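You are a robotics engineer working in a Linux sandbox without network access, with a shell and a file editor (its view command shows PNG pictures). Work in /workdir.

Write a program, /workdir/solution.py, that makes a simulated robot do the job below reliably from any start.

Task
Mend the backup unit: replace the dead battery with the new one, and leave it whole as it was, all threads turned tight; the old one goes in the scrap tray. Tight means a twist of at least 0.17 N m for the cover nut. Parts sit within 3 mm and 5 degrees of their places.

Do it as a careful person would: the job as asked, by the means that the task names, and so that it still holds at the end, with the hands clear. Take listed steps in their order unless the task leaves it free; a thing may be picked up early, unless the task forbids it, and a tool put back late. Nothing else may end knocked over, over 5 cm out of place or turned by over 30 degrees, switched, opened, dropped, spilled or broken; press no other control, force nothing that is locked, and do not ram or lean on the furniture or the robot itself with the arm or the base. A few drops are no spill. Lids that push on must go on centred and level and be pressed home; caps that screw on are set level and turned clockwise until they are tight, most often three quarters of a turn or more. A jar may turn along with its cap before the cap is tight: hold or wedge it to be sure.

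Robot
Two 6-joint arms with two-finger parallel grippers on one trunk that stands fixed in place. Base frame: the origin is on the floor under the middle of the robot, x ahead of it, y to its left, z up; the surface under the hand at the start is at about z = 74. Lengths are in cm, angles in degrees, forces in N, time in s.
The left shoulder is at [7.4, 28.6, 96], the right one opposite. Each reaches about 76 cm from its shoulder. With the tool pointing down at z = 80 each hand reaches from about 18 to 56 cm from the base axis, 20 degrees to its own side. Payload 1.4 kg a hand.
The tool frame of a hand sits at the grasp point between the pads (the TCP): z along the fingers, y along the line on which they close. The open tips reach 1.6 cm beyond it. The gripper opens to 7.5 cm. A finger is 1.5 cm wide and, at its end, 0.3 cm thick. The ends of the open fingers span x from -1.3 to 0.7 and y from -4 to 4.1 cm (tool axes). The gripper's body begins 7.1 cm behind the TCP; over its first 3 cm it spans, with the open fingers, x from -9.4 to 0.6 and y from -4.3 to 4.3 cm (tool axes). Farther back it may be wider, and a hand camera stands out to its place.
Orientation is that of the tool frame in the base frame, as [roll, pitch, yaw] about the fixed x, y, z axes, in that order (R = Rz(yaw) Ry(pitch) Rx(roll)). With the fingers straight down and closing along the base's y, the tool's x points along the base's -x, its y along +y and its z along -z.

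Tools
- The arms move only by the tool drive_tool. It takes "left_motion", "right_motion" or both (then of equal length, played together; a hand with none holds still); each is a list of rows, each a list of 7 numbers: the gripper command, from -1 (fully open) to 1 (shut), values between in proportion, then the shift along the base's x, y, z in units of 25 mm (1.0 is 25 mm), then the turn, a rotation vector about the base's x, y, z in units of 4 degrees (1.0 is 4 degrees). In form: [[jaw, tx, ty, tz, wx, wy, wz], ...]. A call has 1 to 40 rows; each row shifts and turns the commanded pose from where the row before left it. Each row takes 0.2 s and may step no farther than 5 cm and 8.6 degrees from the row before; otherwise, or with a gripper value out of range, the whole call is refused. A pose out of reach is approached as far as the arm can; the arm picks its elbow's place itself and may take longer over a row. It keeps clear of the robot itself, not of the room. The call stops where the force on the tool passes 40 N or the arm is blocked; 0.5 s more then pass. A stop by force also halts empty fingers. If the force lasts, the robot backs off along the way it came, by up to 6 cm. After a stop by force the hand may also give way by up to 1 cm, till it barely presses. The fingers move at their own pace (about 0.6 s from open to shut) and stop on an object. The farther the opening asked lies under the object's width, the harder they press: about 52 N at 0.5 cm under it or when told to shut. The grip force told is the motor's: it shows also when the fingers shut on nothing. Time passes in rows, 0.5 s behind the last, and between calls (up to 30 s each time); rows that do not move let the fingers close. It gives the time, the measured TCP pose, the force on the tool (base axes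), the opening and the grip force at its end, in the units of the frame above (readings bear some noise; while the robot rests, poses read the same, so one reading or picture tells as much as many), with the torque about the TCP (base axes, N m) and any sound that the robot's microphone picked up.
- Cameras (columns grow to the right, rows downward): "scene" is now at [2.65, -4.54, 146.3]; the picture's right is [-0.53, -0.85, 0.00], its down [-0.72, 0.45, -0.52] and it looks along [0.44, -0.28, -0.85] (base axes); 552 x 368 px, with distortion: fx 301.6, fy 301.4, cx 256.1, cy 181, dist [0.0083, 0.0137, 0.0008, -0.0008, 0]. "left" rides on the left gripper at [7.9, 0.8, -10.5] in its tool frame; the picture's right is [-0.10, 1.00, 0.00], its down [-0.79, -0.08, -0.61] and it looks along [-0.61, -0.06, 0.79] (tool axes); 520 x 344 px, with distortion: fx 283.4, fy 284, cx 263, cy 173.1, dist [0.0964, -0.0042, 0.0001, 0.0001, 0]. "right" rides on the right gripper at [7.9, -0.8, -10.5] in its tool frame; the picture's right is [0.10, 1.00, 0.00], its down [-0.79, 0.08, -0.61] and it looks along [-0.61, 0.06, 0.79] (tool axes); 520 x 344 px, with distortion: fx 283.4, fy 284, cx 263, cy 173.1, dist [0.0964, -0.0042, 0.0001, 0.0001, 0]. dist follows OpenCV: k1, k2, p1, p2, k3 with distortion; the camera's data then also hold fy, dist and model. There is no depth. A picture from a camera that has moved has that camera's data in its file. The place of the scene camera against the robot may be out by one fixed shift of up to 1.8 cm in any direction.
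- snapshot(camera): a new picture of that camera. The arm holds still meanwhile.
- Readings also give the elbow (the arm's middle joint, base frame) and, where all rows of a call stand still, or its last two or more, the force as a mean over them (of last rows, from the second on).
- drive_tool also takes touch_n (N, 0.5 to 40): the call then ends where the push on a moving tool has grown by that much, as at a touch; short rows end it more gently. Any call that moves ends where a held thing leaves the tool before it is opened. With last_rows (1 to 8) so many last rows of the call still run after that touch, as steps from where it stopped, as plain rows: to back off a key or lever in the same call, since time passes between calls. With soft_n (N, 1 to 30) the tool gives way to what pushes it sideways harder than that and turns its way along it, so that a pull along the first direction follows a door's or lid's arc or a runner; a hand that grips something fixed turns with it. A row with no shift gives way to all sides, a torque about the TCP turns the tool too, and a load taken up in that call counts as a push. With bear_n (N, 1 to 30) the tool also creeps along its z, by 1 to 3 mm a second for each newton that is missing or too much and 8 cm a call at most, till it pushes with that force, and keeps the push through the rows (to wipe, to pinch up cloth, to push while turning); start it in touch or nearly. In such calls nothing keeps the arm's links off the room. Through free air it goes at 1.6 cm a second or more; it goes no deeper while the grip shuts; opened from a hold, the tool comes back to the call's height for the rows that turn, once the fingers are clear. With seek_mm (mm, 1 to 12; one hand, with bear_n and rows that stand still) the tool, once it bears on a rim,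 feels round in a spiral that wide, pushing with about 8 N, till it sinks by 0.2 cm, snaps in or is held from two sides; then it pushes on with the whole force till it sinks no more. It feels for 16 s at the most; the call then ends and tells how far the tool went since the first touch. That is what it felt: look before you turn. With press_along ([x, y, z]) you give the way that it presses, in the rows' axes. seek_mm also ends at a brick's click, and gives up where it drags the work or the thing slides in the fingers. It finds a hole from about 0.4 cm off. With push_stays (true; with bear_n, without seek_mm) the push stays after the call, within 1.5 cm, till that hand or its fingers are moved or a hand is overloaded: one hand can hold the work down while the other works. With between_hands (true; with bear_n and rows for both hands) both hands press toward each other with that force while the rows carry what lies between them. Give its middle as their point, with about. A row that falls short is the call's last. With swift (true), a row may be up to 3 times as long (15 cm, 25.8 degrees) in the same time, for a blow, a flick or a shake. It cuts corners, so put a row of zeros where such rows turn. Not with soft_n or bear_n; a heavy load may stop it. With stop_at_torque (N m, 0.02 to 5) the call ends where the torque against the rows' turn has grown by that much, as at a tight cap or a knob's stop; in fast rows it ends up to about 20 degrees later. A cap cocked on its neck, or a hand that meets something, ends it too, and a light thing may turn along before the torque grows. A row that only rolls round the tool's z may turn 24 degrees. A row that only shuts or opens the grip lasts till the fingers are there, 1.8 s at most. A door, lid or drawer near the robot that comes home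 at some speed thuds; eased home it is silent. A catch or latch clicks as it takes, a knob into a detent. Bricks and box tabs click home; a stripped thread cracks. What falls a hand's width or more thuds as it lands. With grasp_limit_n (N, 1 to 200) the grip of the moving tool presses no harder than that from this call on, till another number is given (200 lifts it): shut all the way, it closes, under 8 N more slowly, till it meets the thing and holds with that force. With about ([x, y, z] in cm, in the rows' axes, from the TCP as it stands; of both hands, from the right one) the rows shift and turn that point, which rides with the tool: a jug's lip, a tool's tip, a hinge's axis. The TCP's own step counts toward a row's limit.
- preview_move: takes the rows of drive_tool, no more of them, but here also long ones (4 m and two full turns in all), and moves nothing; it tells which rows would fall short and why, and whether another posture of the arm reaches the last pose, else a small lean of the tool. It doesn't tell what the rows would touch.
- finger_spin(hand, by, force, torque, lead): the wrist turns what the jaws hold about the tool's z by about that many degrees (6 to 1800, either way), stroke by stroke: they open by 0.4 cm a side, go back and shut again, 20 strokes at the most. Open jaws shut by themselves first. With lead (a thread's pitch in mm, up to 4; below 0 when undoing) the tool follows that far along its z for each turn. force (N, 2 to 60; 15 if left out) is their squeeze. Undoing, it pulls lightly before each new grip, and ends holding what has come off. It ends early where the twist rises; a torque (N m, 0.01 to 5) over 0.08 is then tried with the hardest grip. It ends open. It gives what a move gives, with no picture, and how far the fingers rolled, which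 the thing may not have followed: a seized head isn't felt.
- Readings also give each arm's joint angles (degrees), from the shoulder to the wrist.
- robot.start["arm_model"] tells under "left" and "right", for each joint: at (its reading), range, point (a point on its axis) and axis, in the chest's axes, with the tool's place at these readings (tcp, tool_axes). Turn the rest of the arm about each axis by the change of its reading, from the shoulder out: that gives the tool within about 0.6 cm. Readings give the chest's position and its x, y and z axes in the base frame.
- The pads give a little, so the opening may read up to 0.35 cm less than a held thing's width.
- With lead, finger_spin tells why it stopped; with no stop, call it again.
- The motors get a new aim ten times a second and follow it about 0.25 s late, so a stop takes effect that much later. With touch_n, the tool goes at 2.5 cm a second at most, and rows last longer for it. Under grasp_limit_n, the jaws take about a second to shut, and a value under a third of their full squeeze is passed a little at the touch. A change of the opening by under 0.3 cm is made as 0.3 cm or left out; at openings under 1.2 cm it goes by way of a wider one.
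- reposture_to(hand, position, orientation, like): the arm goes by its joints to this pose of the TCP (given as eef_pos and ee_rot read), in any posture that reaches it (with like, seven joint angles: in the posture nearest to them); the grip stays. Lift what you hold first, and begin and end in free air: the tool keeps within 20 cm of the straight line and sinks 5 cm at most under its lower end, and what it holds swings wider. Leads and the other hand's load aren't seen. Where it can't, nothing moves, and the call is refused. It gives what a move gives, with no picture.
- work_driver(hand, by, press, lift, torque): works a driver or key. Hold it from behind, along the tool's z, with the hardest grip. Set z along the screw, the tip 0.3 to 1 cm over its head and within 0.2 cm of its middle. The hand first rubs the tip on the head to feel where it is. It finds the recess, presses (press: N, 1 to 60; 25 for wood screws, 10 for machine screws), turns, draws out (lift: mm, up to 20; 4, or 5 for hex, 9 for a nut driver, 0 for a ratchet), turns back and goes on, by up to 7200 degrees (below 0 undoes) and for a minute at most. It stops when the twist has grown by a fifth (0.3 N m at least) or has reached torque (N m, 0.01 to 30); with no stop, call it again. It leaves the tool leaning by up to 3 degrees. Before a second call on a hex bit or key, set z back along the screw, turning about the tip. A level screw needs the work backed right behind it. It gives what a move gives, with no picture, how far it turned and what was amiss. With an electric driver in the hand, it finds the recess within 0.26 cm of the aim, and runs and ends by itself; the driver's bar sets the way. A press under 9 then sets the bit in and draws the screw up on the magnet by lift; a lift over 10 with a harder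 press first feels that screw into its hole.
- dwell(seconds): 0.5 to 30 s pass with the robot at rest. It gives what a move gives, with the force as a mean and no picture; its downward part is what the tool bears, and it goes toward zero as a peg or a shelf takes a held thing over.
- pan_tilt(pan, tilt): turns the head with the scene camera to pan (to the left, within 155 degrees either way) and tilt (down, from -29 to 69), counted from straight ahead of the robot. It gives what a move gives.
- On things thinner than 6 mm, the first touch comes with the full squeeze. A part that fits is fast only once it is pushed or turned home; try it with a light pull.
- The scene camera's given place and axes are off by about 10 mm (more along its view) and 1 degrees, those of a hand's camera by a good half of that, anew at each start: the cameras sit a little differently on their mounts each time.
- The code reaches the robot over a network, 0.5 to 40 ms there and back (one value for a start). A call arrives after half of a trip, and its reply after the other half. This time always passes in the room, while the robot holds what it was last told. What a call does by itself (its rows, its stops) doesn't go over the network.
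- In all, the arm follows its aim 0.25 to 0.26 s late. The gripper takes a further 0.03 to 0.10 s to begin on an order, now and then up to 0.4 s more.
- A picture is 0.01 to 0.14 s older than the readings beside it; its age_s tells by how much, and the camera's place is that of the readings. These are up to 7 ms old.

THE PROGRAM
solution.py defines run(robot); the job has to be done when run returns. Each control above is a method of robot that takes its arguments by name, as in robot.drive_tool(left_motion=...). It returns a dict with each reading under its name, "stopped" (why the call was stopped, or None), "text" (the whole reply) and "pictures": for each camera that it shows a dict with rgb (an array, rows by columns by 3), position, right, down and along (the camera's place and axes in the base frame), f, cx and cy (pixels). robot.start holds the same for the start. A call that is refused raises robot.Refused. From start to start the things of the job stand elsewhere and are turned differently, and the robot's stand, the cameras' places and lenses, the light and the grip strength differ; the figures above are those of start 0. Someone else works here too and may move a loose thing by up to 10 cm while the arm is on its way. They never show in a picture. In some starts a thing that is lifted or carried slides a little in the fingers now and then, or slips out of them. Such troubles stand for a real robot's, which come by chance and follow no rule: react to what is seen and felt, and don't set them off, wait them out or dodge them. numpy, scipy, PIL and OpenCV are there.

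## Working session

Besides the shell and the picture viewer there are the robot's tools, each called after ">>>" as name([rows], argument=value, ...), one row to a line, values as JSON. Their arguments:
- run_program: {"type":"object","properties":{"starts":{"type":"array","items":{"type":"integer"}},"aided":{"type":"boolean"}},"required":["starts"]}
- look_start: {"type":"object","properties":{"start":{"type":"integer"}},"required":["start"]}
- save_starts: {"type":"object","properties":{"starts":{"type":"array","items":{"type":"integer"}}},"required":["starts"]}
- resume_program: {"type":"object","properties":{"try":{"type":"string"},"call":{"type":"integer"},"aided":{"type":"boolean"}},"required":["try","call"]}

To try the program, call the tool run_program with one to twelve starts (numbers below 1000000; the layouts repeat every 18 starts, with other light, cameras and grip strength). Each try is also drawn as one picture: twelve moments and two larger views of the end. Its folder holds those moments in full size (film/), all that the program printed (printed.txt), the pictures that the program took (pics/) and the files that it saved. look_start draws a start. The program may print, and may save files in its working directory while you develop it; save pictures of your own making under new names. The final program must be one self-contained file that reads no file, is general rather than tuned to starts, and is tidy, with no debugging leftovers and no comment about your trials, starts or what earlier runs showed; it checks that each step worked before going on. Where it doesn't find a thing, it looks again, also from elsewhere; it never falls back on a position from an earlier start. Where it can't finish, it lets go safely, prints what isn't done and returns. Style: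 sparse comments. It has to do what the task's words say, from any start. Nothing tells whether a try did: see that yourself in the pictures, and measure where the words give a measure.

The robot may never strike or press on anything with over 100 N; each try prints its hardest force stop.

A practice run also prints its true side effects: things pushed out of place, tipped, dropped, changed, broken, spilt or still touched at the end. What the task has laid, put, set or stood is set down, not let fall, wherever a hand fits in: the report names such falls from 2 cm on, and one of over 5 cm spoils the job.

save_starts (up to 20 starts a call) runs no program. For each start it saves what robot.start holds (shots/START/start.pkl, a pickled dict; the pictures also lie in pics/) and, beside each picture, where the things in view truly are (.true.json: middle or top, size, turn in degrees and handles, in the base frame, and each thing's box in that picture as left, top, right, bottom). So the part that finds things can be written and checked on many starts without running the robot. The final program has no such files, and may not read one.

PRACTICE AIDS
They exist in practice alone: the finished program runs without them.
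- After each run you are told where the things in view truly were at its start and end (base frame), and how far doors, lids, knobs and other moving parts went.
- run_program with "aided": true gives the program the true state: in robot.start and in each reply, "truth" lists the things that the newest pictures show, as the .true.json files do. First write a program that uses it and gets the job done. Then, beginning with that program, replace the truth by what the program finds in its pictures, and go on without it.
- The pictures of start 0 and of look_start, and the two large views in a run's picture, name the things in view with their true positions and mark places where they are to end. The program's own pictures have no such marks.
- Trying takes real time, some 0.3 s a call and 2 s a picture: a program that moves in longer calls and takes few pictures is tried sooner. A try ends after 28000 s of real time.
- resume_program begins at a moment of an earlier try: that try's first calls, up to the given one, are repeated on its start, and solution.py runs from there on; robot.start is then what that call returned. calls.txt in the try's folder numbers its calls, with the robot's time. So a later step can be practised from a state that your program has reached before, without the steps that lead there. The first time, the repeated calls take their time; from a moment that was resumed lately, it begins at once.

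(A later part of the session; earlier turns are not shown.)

```bash
cd /workdir/runs; for d in 026_start4 026_start10; do grep -E "STEP (8|9|1[0-3])|press|seat|above|landed|rubbed|lift contact|lift dead| do " $d/log.txt | awk '!($3=="do" && $4>2 && $5=="True")' | cut -c1-150 | head -48; done; grep -h -o -i "sound[^\"]*" 026_start4/*.txt | sort | uniq -c | head
```

```text
241 456 lift contact bridge [ 0.24  0.12 -0.21  0.32 -0.15 -0.06] [ 0.  -0.1 -3.4]
259 479 lift dead battery [-0.2  -0.02 -0.14 -0.02  0.66 -0.09] [ 4.1  0.4 -9.7]
268 491 === STEP 8 fit the new battery cpu 22
286 511 above new battery 0 (0, 0) [ 0.    0.    2.52  0.38 -0.63  0.34]
287 512 landed [ 0.04 -0.02  1.56 -0.11 -0.14  0.14] [-2.5 -1.3 -4.7]
289 514 press new battery 3 [-0.04  0.02 -0.1  -0.12  0.09 -0.07] [ 1.1 -0.8  1.4]
290 515 press new battery 6 [-0.05 -0.07 -0.07  0.04  0.06 -0.21] [ 5.1  1.1 -0.4]
294 518 seat new battery 0.53 [ 0.1  -0.01 -0.1   0.15 -0.22 -0.89]
294 518 === STEP 9 fit the contact bridge cpu 24
302 530 lift contact bridge [-0.03  0.06  0.22 -0.11 -0.14 -0.06] [-2.4 -0.1 -4.5]
312 539 above contact bridge 0 (0, 0) [-0.04 -0.03  1.18 -0.23  0.44 -0.06]
313 541 landed [ 0.06 -0.08  0.07 -0.1  -0.12  0.24] [-5.  -1.   2.7]
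315 542 press contact bridge 3 [ 0.07 -0.    0.02  0.1   0.05 -0.01] [4.7 0.6 7.1]
316 543 press contact bridge 6 [ 0.06  0.05  0.05 -0.05  0.02  0.15] [ 2.8 -0.7  5. ]
317 544 press contact bridge 11 [ 0.05  0.01 -0.03  0.   -0.15 -0.03] [ 6.3  0.3 10.5]
321 547 seat contact bridge 0.71 [ 0.    0.04  0.08  0.98 -0.14 -0.11]
321 547 === STEP 10 fit the clamp bar cpu 25
338 567 above clamp bar 0 (0, 0) [ 0.04 -0.02  4.33  0.01 -0.88 -0.  ]
339 568 landed [-0.14  0.05  3.09  0.13  0.48  0.2 ] [-1.   0.   2.1]
341 571 press clamp bar 3 [-0.01  0.05 -0.01  0.15  0.07  0.15] [ 2.2 -0.5  0.6]
342 572 press clamp bar 6 [-0.02  0.09 -0.08 -0.07 -0.03  0.23] [4.7 1.5 3.3]
346 575 seat clamp bar 0.93 [ 0.02 -0.13 -0.19  0.48 -1.12  0.09]
346 575 === STEP 11 fit the cover cpu 27
362 595 above cover 0 (0, 0) [-0.01 -0.01  1.6   0.43 -0.25  0.11]
363 596 landed [-0.23  0.02  0.63  0.19  0.42  0.02] [-0.1  0.2  0.3]
365 598 press cover 3 [ 0.   -0.02 -0.03  0.22  0.09 -0.03] [-4.7 -2.4  3.7]
366 598 press cover 6 [-0.04  0.04 -0.06  0.18  0.19  0.1 ] [-2.  -1.5  7.4]
370 602 seat cover 0.94 [ 0.01 -0.   -0.   -0.03 -0.02 -0.01]
370 602 === STEP 12 tighten the left nut cpu 29
385 623 above left nut 0 (0, 0) [-0.03  0.01  1.27  0.26 -0.14  0.4 ]
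386 624 landed [-0.04  0.02  1.08  0.06  0.12 -0.04] [-1.3 -0.4  6.5]
387 628 rubbed [ 0.05  0.03  1.14  0.07 -0.21 -0.41] [2.8 0.8 2.9]
390 630 above left nut 1 (0, 0) [ 0.01 -0.02  1.38 -0.25  0.78  0.  ]
391 632 landed [ 0.25  0.11  1.11  0.08 -0.11 -0.01] [ 3.6 -0.4  8.4]
392 635 rubbed [ 0.27  0.04  1.16  0.27 -0.8  -0.52] [5.3 0.7 3.7]
394 636 above left nut 2 (0, 0) [ 0.05  0.01  1.49 -0.12  0.23  0.15]
395 638 landed [ 0.15 -0.01  1.09  0.12 -0.39  0.04] [3.4 0.5 9.8]
396 641 rubbed [ 0.18  0.02  1.13  0.09 -0.5  -0.38] [3.5 0.9 3.9]
400 644 above left nut 3 [0.1 0. ] [ 0.13 -0.02  1.44 -0.58  0.5  -0.24]
401 645 landed [ 0.18 -0.05  0.59  0.09 -0.7   0.16] [3.9 1.3 0.6]
403 653 do 1 True [-0.13  0.03 -0.19  0.32  1.05  0.61] [-4.5 -1.3 -1.4] [ 0.04 -0.47  0.07] 2.27
408 664 do 2 True [-0.13  0.11 -0.07  0.51  0.81  0.38] [-3.7 -0.9  0.8] [ 0.06 -0.11  0.09] 2.24
453 765 do 11 False [  0.06   0.07  -0.12   0.61  -0.21 110.11] [-0.5  1.2 -0.6] [ 0.08 -0.05 -0.08] 2.13
457 769 seat left nut 0.92 [ 0.05  0.09  0.06 -0.56 -0.03 -0.02]
457 769 === STEP 13 tighten the right nut cpu 31
471 786 above right nut 0 (0, 0) [-0.04 -0.02  1.5  -0.01  0.54 -0.15]
472 787 landed [ 0.12 -0.02  0.48 -0.08  0.05  0.3 ] [0.1 0.  3.2]
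474 793 do 1 True [-0.1  -0.14 -0.2  -0.08  0.59  0.01] [-1.9  0.2  1. ] [-0.14 -0.06  0.16] 2.27
243 441 lift contact bridge [-0.03  0.04  0.33  0.04 -0.17  0.22] [ 9.8 -2.5 -1.5]
261 466 lift dead battery [-0.07 -0.12  0.3  -0.18 -0.14 -0.05] [ 1.1 -0.4 -8.9]
270 479 === STEP 8 fit the new battery cpu 21
307 533 above new battery 0 (0, 0) [-0.06  0.06  2.61  0.21  0.11  0.13]
308 535 landed [ 0.03  0.04  1.45 -0.03 -0.13 -0.06] [ 1.2 -0.5 -3.5]
310 537 press new battery 3 [-0.04  0.04 -0.2  -0.19 -0.05 -0.13] [-5.4 -0.2  0.8]
311 538 press new battery 6 [-0.06 -0.15 -0.25  0.03  0.2  -0.25] [0.5 1.  3.2]
315 541 seat new battery 0.58 [-0.09 -0.05 -0.17 -0.26  0.05  0.22]
315 541 === STEP 9 fit the contact bridge cpu 25
324 553 lift contact bridge [-0.02  0.05 -0.15 -0.07  0.28  0.3 ] [-0.1  1.5 -3.5]
334 564 above contact bridge 0 (0, 0) [-0.25  0.13  0.84  0.61  0.86  0.03]
335 565 landed [ 0.07  0.16  0.23  0.04 -0.18  0.3 ] [15.6 -2.8  0.2]
337 566 press contact bridge 3 [-0.03  0.01  0.13  0.07 -0.01  0.14] [ 9.3 -3.5  2.6]
338 567 press contact bridge 6 [-0.06  0.05 -0.1   0.07  0.14  0.15] [ 9.  -1.6 13.1]
339 568 press contact bridge 11 [-0.13  0.03 -0.18  0.09  0.42  0.15] [-8.2  0.9 10.6]
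343 571 seat contact bridge 0.78 [ 0.01  0.02  0.04  0.38 -0.22 -0.  ]
343 571 === STEP 10 fit the clamp bar cpu 27
364 594 above clamp bar 0 (0, 0) [-0.07  0.05  4.19 -0.09  0.16 -0.04]
365 595 landed [-0.15 -0.08  2.7   0.11  0.47  0.  ] [2.6 0.2 1. ]
367 598 press clamp bar 3 [ 0.03  0.01 -0.07  0.06  0.14 -0.07] [ 5.6 -1.1  1.2]
368 598 press clamp bar 6 [-0.02 -0.09 -0.18  0.27  0.01  0.06] [2.7 0.2 4.2]
372 602 seat clamp bar 0.93 [ 0.04 -0.11 -0.19  0.54  0.97  0.22]
372 602 === STEP 11 fit the cover cpu 29
387 620 above cover 0 (0, 0) [ 0.03  0.01  1.8   0.11  0.04 -0.05]
388 622 landed [-0.19  0.03  0.68  0.08  0.46  0.04] [ 5.3 -0.1 -0.9]
390 623 press cover 3 [-0.04 -0.   -0.04  0.09  0.11  0.03] [-0.1  0.2  4.9]
391 624 press cover 6 [-0.07  0.01 -0.17  0.01  0.24  0.15] [-2.   0.5  6.9]
395 627 seat cover 0.96 [-0.01 -0.02  0.01 -0.02  0.03 -0.  ]
395 627 === STEP 12 tighten the left nut cpu 31
416 656 above left nut 0 (0, 0) [ 0.01 -0.12  0.99  0.34  0.56 -0.2 ]
417 657 landed [ 0.08 -0.02  1.12  0.05 -0.56 -0.12] [15.4 -3.8  1.1]
418 660 rubbed [-0.46  0.02  1.38 -0.14  0.78 -0.03] [14.7 -3.9  1.2]
423 665 above left nut 1 (0, 0) [-0.26  0.06  1.09  0.69  1.86 -1.83]
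424 666 landed [-0.45  0.05  0.93  0.41  1.55 -0.57] [10.4 -1.6  0.4]
425 669 rubbed [-0.48  0.02  1.09 -0.27  1.67 -0.56] [-6.1  0.3 -2.2]
430 673 above left nut 2 (0, 0) [ 0.3  -0.16  1.98 -0.06 -0.92 -0.03]
431 675 landed [ 0.13  0.08  0.98  0.23  0.21 -0.19] [-5.8  0.8  6.7]
432 678 rubbed [ 0.12  0.1   1.09  0.18 -0.45  0.19] [ 7.8 -1.8  4.9]
439 683 above left nut 3 [0.1 0. ] [-0.87  0.13  0.81  0.58  2.35  0.01]
440 684 landed [-0.3   0.15  0.63  0.72  2.09 -1.78] [-17.4   2.1   6. ]
442 690 do 1 True [ 1.59 -0.14  0.19 -0.5  -2.73 -0.12] [-13.1  -2.5  -0.3] [ 0.08 -0.12  0.05] 2.25
447 702 do 2 True [-0.28 -0.78 -0.01 -1.59  0.43 -0.54] [-16.6  -2.7   0.9] [ 0.04 -0.11  0.06] 2.30
```

```bash
cd /workdir && wc -l src/* && cat build.py && cat src/a_geometry.py
```

```text
  208 src/a_geometry.py
  379 src/c_vision.py
  135 src/d_parts.py
   98 src/e_ground.py
  177 src/f_arm.py
  171 src/g_plan.py
  252 src/h_bench.py
  330 src/i_job.py
 1750 total
import glob,sys
final='final' in sys.argv
files=sorted(glob.glob('/workdir/src/[a-y]_*.py'))+[a for a in sys.argv[1:] if a.endswith('.py')]
text=''.join(open(f).read() for f in files)
if final: text=''.join(l for l in text.splitlines(True) if not l.rstrip().endswith('#DEV'))
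text=text.rstrip()+'\n'
compile(text,'solution.py','exec')
open('/workdir/dev/sol.py','w').write(text)
if 'lib' not in sys.argv: open('/workdir/solution.py','w').write(text)
print(len(text.splitlines()),'lines')
"""Replaces the dead battery of the backup unit. Lengths in cm, angles in degrees, forces in N."""
import copy
import itertools

import cv2
import numpy as np
from scipy.optimize import least_squares
from scipy.spatial.transform import Rotation
import sys; sys.path.insert(0, '/workdir/dev'); from hooks import *  #DEV

TABLE = 74.0
UP = np.array([0.0, 0.0, 1.0])
FLIP = np.diag([-1.0, 1.0, -1.0])


class Trouble(Exception):
    """A step did not work."""


class Elsewhere(Trouble):
    """A thing is not where it was thought to be."""

    def __init__(self, thing):
        super().__init__(f'the {thing.name} is not where it was')
        self.thing = thing


# ---------------------------------------------------------------- geometry

def rot(vector):
    return Rotation.from_rotvec(vector, degrees=True).as_matrix()


def rotvec(R):
    return Rotation.from_matrix(R).as_rotvec(degrees=True)


def about(axis, angle):
    angle = np.radians(angle)
    i, j = (axis + 1) % 3, (axis + 2) % 3
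    R = np.zeros(np.shape(angle) + (3, 3))
    R[..., axis, axis] = 1
    R[..., i, i] = R[..., j, j] = np.cos(angle)
    R[..., j, i] = np.sin(angle)
    R[..., i, j] = -np.sin(angle)
    return R


def rx(angle):
    return about(0, angle)


def ry(angle):
    return about(1, angle)


def rz(angle):
    return about(2, angle)


def down(yaw, lean=0.0):
    """Tool axes with the fingers down, leaning towards the direction yaw."""
    return rz(yaw) @ ry(-np.asarray(lean)) @ FLIP


def pose(R=np.eye(3), p=(0, 0, 0)):
    T = np.zeros(np.broadcast_shapes(np.shape(R)[:-2], np.shape(p)[:-1]) + (4, 4))
    T[..., :3, :3] = R
    T[..., :3, 3] = p
    T[..., 3, 3] = 1
    return T


def standing(x, y, yaw, z=TABLE):
    return pose(rz(yaw), np.stack(np.broadcast_arrays(x, y, z), -1))


def raised(T, height):
    return pose(p=height * UP) @ T


def inv(T):
    R = np.swapaxes(T[..., :3, :3], -1, -2)
    return pose(R, -(R @ T[..., :3, 3:])[..., 0])


def apply(T, points):
    points = np.asarray(points, float)
    shift = T[..., None, :3, 3] if points.ndim > 1 else T[..., :3, 3]
    return points @ np.swapaxes(T[..., :3, :3], -1, -2) + shift


def norm(v):
    return np.linalg.norm(v, axis=-1)


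def unit(v):
    return v / np.maximum(norm(v), 1e-9)[..., None]


def bearing(v):
    return np.degrees(np.arctan2(v[..., 1], v[..., 0]))


def yaw_of(T):
    return bearing(T[..., :2, 0])


def levelled(T):
    return standing(T[0, 3], T[1, 3], yaw_of(T))


def gap(A, B):
    return np.r_[B[:3, 3] - A[:3, 3], rotvec(B[:3, :3] @ A[:3, :3].T)]


def twist(x):
    return pose(rot(x[..., 3:6]), x[..., :3])


def untwist(T):
    return gap(np.eye(4), T)


def between(A, B, step, turn):
    d = gap(A, B)
    n = int(max(norm(d[:3]) / step, norm(d[3:]) / turn)) + 1
    return [pose(rot(u * d[3:]) @ A[:3, :3], A[:3, 3] + u * d[:3]) for u in np.arange(1, n + 1) / n]


def combos(*axes):
    return [a.ravel() for a in np.meshgrid(*axes, indexing='ij')]


# ---------------------------------------------------------------- kinematics

LIMITS = np.array([[-148, 173], [-88, 118], [22, 175], [-87, 87], [2, 178], [-118, 118]], float)
UPPER_ARM, FOREARM, WRIST_LINK = 26.4, np.array([24.5, 0, 6]), 7.4
WRIST_TO_TCP = np.array([4.4, 0, 16.63])


def shoulder(side):
    return np.array([6.0, 30.0 * side, 96.0])


def fk(side, q):
    q = np.moveaxis(np.asarray(q), -1, 0)
    R = rz(-side * q[0])
    p = shoulder(side) + R @ [2, 0, 0]
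    for angle, link in ((q[1], UPPER_ARM * UP), (q[2] - 90, FOREARM), (q[3] - 90, -WRIST_LINK * UP)):
        R = R @ ry(angle)
        p = p + R @ link
    R = R @ rx(side * (q[4] - 90)) @ rz(side * q[5]) @ FLIP
    return pose(R, p + R @ WRIST_TO_TCP)


def ik(side, T):
    """Joint angles for tool poses; the elbow comes out overstretched where they are out of reach."""
    x, y, z = np.moveaxis(T[..., :3, 3] - T[..., :3, :3] @ WRIST_TO_TCP - shoulder(side), -1, 0)
    heading = np.arctan2(y, x)
    M = rz(-np.degrees(heading)) @ T[..., :3, :3] @ FLIP
    pitch = np.arctan2(M[..., 0, 2], M[..., 2, 2])
    r = np.hypot(x, y) - 2 + WRIST_LINK * np.sin(pitch)
    z = z + WRIST_LINK * np.cos(pitch)
    a, b = UPPER_ARM, norm(FOREARM)
    c = (r * r + z * z - a * a - b * b) / (2 * a * b)
    bend = np.arccos(np.clip(c, -1, 1))
    q2 = np.arctan2(r, z) - np.arctan2(b * np.sin(bend), a + b * np.cos(bend))
    q3 = bend + np.arctan2(FOREARM[2], FOREARM[0]) - np.maximum(c - 1, 0)
    q5 = np.pi / 2 - side * np.arcsin(np.clip(M[..., 1, 2], -1, 1))
    q6 = side * np.arctan2(M[..., 1, 0], M[..., 1, 1])
    return np.degrees(np.stack([-side * heading, q2, q3, pitch + np.pi - q2 - q3, q5, q6], -1))


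def slack(q):
    return np.minimum(q - LIMITS[:, 0], LIMITS[:, 1] - q).min(-1)


def jacobian(side, q, point=(0, 0, 0)):
    T = fk(side, np.vstack([q, q + 1e-3 * np.eye(6)])) @ pose(p=point)
    return 1e3 * np.array([gap(T[0], U) for U in T[1:]]).T


def rising(side, q):
    """Joint angles that take the tool straight up from q, 2 cm at a time, with the wrist kept still."""
    path = [q]
    for _ in range(13):
        J = jacobian(side, path[-1])[:3, :3]
        step = np.linalg.solve(J.T @ J + 0.002 * np.eye(3), 2 * J[2])
        path.append(np.clip(path[-1] + [*step, 0, 0, 0], LIMITS[:, 0] + 2, LIMITS[:, 1] - 2))


def eased(rows):
    """Fractions of a way that takes so many rows at full speed, starting and ending gently."""
    k = np.arange(1, int(rows) + 4)
    speed = np.minimum(k, k[::-1]).clip(0, 3)
    return np.cumsum(speed) / speed.sum()


def paced(side, corners):
    """Rows along a chain of joint angles."""
    corners = np.array(corners)
    rows = np.maximum(np.abs(np.diff(corners, axis=0)).max(1) / 7, norm(np.diff(fk(side, corners)[:, :3, 3], axis=0)) / 3.5)
    at = np.r_[0, np.cumsum(rows)]
    return np.transpose([np.interp(at[-1] * eased(at[-1]), at, q) for q in corners.T])
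```

```bash
cd /workdir && cat src/f_arm.py && cat dev/hooks.py
```

```text
# ---------------------------------------------------------------- the arms

FRICTION = np.array([0.27, 0.85, 0.6, 0.6, 0.58, 0.45])  # how far a joint trails its command
STIFFNESS = np.array([140, 140, 140, 17, 17, 17.0])  # N cm per degree


class Link:
    """The robot and its latest readings."""

    def __init__(self, robot):
        self.robot, self.readings = robot, dict(robot.start)
        note_call(robot.start); DEV['calls'] = 0  #DEV

    def call(self, name, **arguments):
        reply = getattr(self.robot, name)(**arguments)
        self.readings.update(reply)
        note_call(reply)  #DEV
        return reply


class Arm:
    """A soft arm. Joint angles and poses are calibrated ones; commands allow for friction and load."""

    def __init__(self, link, name):
        self.link, self.name, self.side = link, name, 1 if name == 'left' else -1
        self.offset, self.mount, self.mount_fit, self.jaw = np.zeros(6), None, -1.0, -1.0
        self.load, self.hold, self.weight = None, None, 0.0
        self.lag = np.c_[np.zeros(6), FRICTION]  # per joint: steady error, friction
        self.doubt = np.tile(np.diag([0.3, 0.15]) ** 2, (6, 1, 1))
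        self.heading = np.zeros(6)
        self._read()
        self.aim, self.aim_q = fk(self.side, self.raw), self.raw

    def restart(self):
        """Sets the robot's command to the measured pose, since rows only tell changes to it."""
        self.aim, self.aim_q = fk(self.side, self.raw), self.raw
        self.link.call('reposture_to', hand=self.name, position=self.reading('eef_pos').tolist(),
                       orientation=self.reading('ee_rot').tolist(), like=self.reading('joint angles').tolist())
        self._read()

    def reading(self, key):
        return np.array(self.link.readings[f'{self.name}_{key}'])

    def _read(self):
        q, scale = np.delete(self.reading('joint angles'), 2), np.repeat([200, 33], 3)
        T = pose(Rotation.from_euler('xyz', self.reading('ee_rot'), degrees=True).as_matrix(), self.reading('eef_pos'))
        J = scale[:, None] * jacobian(self.side, q)
        self.raw = q + np.linalg.solve(J.T @ J + 1100 * np.eye(6), J.T @ (scale * gap(fk(self.side, q), T)))

    @property
    def q(self):
        return self.raw + self.offset

    @property
    def T(self):
        return fk(self.side, self.q)

    @property
    def width(self):
        return float(self.reading('width'))

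    def room(self, T):
        return slack(ik(self.side, T) - self.offset)

    def _send(self, aims, **options):
        rows = []
        for T in aims:
            for U in between(self.aim, T, *((14, 25.5) if options.get('swift') else (4.9, 8.5))):
                rows.append([self.jaw, *(gap(self.aim, U) / np.repeat([2.5, 4], 3)).tolist()])
                self.aim = U
        for i in range(0, len(rows), 40):
            reply = self.link.call('drive_tool', **{self.name + '_motion': rows[i:i + 40]}, **options)
            self._read()
            keep('moves2', (DEV['calls'], self.name, self.raw, ik(self.side, self.aim), self.heading, self.weight, DEV.get('mode'), self.reading('contact_force'), self.lag.copy()))  #DEV
            keep('moves', (DEV['calls'], self.name, self.raw, self.aim_q, self.reading('contact_force'), self.reading('torque'), self.width, self.weight, reply['stopped']))  #DEV
            if reply['stopped']:
                log('STOPPED', reply['stopped'])  #DEV
                self.aim, self.aim_q = fk(self.side, self.raw), self.raw
                return False
        return True

    def follow(self, path, free=True, push=0.0, opening=None, **options):
        """Goes through joint angles, pushing down with that force if met. Free moves teach the lag."""
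        start = at = self.q
        aims, moved = [], np.zeros(6, bool)
        if opening is not None:
            self.jaw, aims = float(np.clip(1 - opening / 3.75, -1, 1)), [self.aim]
        for q in path:
            go = np.abs(q - at) > 0.06
            self.heading, at, moved = np.where(go, np.sign(q - at), self.heading), np.where(go, q, at), moved | go
            self.aim_q = np.where(go, q - self.offset - self.lag[:, 0] + self.heading * self.lag[:, 1], self.aim_q)
            sag = (self.weight - push) * np.degrees(jacobian(self.side, q)[2]) / STIFFNESS
            aims.append(fk(self.side, np.clip(self.aim_q + sag, *LIMITS.T)))
        DEV['mode'] = (free, push, len(path), options)  #DEV
        if not self._send(aims, **options):
            return False
        if free and not push:
            miss = gap(self.T, fk(self.side, at))
            if norm(miss[:3]) > 3.5 or norm(miss[3:]) > 7:
                log('SHORT', self.q - at)  #DEV
                self.restart()
                return False
            self._learn(self.q - start, at - start, moved)
        return True

    def _learn(self, gone, asked, moved):
        self.doubt += np.diag([0.3, 0.15]) ** 2 * min(np.abs(gone).max() / 25, 1)
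        for j in np.flatnonzero(moved):
            H = np.array([1, -self.heading[j]])
            miss = self.raw[j] - self.aim_q[j] - H @ self.lag[j]
            stuck = gone[j] * self.heading[j] < 0.04 and abs(asked[j]) < 0.5
            if not (stuck and miss * self.heading[j] > 0):
                K = self.doubt[j] @ H / (H @ self.doubt[j] @ H + 0.12 ** 2)
                self.lag[j] += K * miss
                self.doubt[j] -= np.outer(K, H @ self.doubt[j])
        self.lag[:, 1] = self.lag[:, 1].clip(0.4 * FRICTION, 2 * FRICTION)

    def line(self, T, step=2.5, **options):
        path = ik(self.side, np.array(between(self.T, T, step, 6)))
        if slack(path[-1]) < -4:
            raise Trouble(f'the {self.name} arm does not reach')
        return self.follow(path, **options)

    def nudge(self, T, point=(0, 0, 0), tolerance=(0.05, 0.05, 0.1, 0.6, 0.6, 0.4), **options):
        """A fine step towards T with those joints that are worth unsticking."""
        J = jacobian(self.side, self.q, point) / np.array(tolerance)[:, None]
        miss = gap(self.T @ pose(p=point), T @ pose(p=point)) / tolerance

        def step(use):
            dq = np.linalg.lstsq(J * use, miss, rcond=None)[0]
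            return dq * (np.abs(dq) > 0.07)

        def cost(dq):
            scatter = (dq != 0) * np.where(np.sign(dq) == self.heading, 0.05, 0.12) * (0.4 + FRICTION)
            return ((J @ dq - miss) ** 2).sum() + ((J * scatter) ** 2).sum()

        return self.follow([self.q + min(map(step, itertools.product((0, 1), repeat=6)), key=cost)], **options)

    def relax(self):
        """Brings the command to where the arm is, so that it stays there when it lets go."""
        self.heading, self.aim_q = np.zeros(6), self.raw - self.lag[:, 0]
        self.follow([self.q], free=False)

    def grip(self, opening, **options):
        self.follow([], free=False, opening=opening, **options)

    def points(self):
        """Points on the hand and on what it holds, in tool axes."""
        points = hand_with_fingers(self.width)
        return np.vstack([points, apply(inv(self.hold.T), self.load.points)]) if self.load else points

    def links(self):
        """Convex sets of points round the upper arm, the forearm and the hand."""
        cube = np.transpose(combos(*[(-5.5, 5.5)] * 3))
        joints = shoulder(self.side), self.reading('elbow'), apply(self.T, [-4.4, 0, -24])
        return [np.vstack([a + cube, b + cube]) for a, b in zip(joints, joints[1:])] + [apply(self.T, self.points())]

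    def _snapshot(self):
        return View(self.link.call('snapshot', camera=self.name)['pictures'][self.name])

    def find_mount(self):
        """Measures how the camera sits on the hand."""
        self.grip(5.5)
        view = self._snapshot()
        match = view.fit_fingers(self.width, inv(view.camera) @ fk(self.side, self.raw))
        log('mount', match.fit, untwist(inv(inv(view.camera) @ fk(self.side, self.raw)) @ match.T))  #DEV
        if match.fit > self.mount_fit:
            self.mount, self.mount_fit = match.T, match.fit

    def look(self):
        view = self._snapshot()
        view.camera = self.T @ inv(self.mount)
        view.hide_fingers(self.width, self.mount)
        keep_view(view, self.name, self.link.readings, mount=self.mount, raw=self.raw, offset=self.offset, heading=self.heading)  #DEV
        return view


import pickle, os, time, glob, numpy as np, cv2
np.set_printoptions(precision=2, suppress=True, linewidth=200)
DEV=dict(n=0, calls=0, clock=0, truth=[], f=None, t0=time.process_time())
def log(*a):
    if DEV['f'] is None: DEV['f']=open('log.txt','a')
    print('%d %.0f'%(DEV['calls'],DEV['clock']), *[('%.2f'%x if isinstance(x,(float,np.floating)) else x) for x in a], file=DEV['f'], flush=True)
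def keep(name, obj):
    with open(name+'.pkl','ab') as f: pickle.dump(obj,f)
def note_call(r):
    DEV['calls']+=1; DEV['clock']=r.get('clock',DEV['clock']); DEV['truth']=r.get('truth',DEV['truth'])
def keep_view(v, cam, r, **k):
    v.n=DEV['n']; v.cam=cam
    pickle.dump(dict(cam=cam,pic=v.picture,camera=v.camera,hidden=np.packbits(v.hidden),truth=DEV['truth'],r={a:b for a,b in r.items() if a not in('pictures','truth','text','arm_model')},**k),open('snap%03d.pkl'%DEV['n'],'wb'))
    log('snap',DEV['n'],cam); DEV['n']+=1
def keep_marks(v):
    if hasattr(v,'n') and hasattr(v,'marks'): pickle.dump(v.marks,open('marks%03d.pkl'%v.n,'wb'))
NAMES={'backup unit':'backup unit case','left nut':'cover nut','right nut':'cover nut','cover':'backup unit cover'}
def error(name,T,shape):
    best=None
    for t in DEV['truth'] or []:
        if t['name']==NAMES.get(name,name):
            P=shape.blocks().reshape(-1,3); c=(P.min(0)+P.max(0))/2
            if name=='backup unit': c[2]=4.95
            if 'top' in t: c[2]=.4
            d=np.r_[T[:3,:3]@c+T[:3,3]-t.get('centre',t.get('top')),(np.degrees(np.arctan2(T[1,0],T[0,0]))-t['yaw']+180)%360-180]
            if best is None or np.abs(d[:3]).sum()<np.abs(best[:3]).sum(): best=d
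    return best
def show_route(route):
    return ' ; '.join('%s x%.1f yaw%.0f lean%.0f ->(%.0f,%.0f,%.0f) c%.1f'%(l.arm.name[0],l.grip.T[0,3],np.degrees(np.arctan2(-l.grip.T[0,1],l.grip.T[1,1])),l.grip.lean,*l.target[:2,3],np.degrees(np.arctan2(l.target[1,0],l.target[0,0])),l.cost) for l in route) or 'NONE'
def state(job):
    s={k:v for k,v in job.__dict__.items() if isinstance(v,(np.ndarray,float,int))}
    s['_arms']=[{k:v for k,v in a.__dict__.items() if k not in('link','load','hold')} for a in job.arms]
    s['_things']=[{k:getattr(t,k) for k in('T','inside','claims')} for t in job.things]
    return s
def checkpoint(job,i,name):
    log('=== STEP',i,name,'cpu %.0f'%(time.process_time()-DEV['t0']))
    r=job.link.readings
    pickle.dump((i,r['clock'],r['left_eef_pos'],r['right_eef_pos'],state(job),DEV['calls']),open('ck_%02d.pkl'%i,'wb'))
def load_state(job,s):
    s=dict(s)
    for a,d in zip(job.arms,s.pop('_arms')): a.__dict__.update(d)
    for t,d in zip(job.things,s.pop('_things')): t.__dict__.update(d)
    job.__dict__.update(s)
def restore(job,g):
    r=job.link.readings
    if r['clock']<1: return 0
    for f in sorted(glob.glob('/workdir/runs/*/ck_*.pkl'),reverse=True):
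        i,c,l,rr,s,n=pickle.load(open(f,'rb'))
        if abs(c-r['clock'])<.15 and np.abs(np.r_[l,rr]-np.r_[r['left_eef_pos'],r['right_eef_pos']]).max()<.1:
            load_state(job,s); DEV['calls']=n; log('restored',f); return i
    raise RuntimeError('no checkpoint')
def keep_track(view,job,kind,thing,T,spread,others,frame,match):
    keep_marks(view)
    names={id(t.shape):t.name for t in job.things}
    keep('tracks',dict(n=view.n,kind=kind,thing=thing.name,inside=[t.name for t in job.things if t.inside],T=T,spread=spread,others=[(names[id(s)],U) for s,U in others],frame=frame,out=match.T,fit=match.fit))
```

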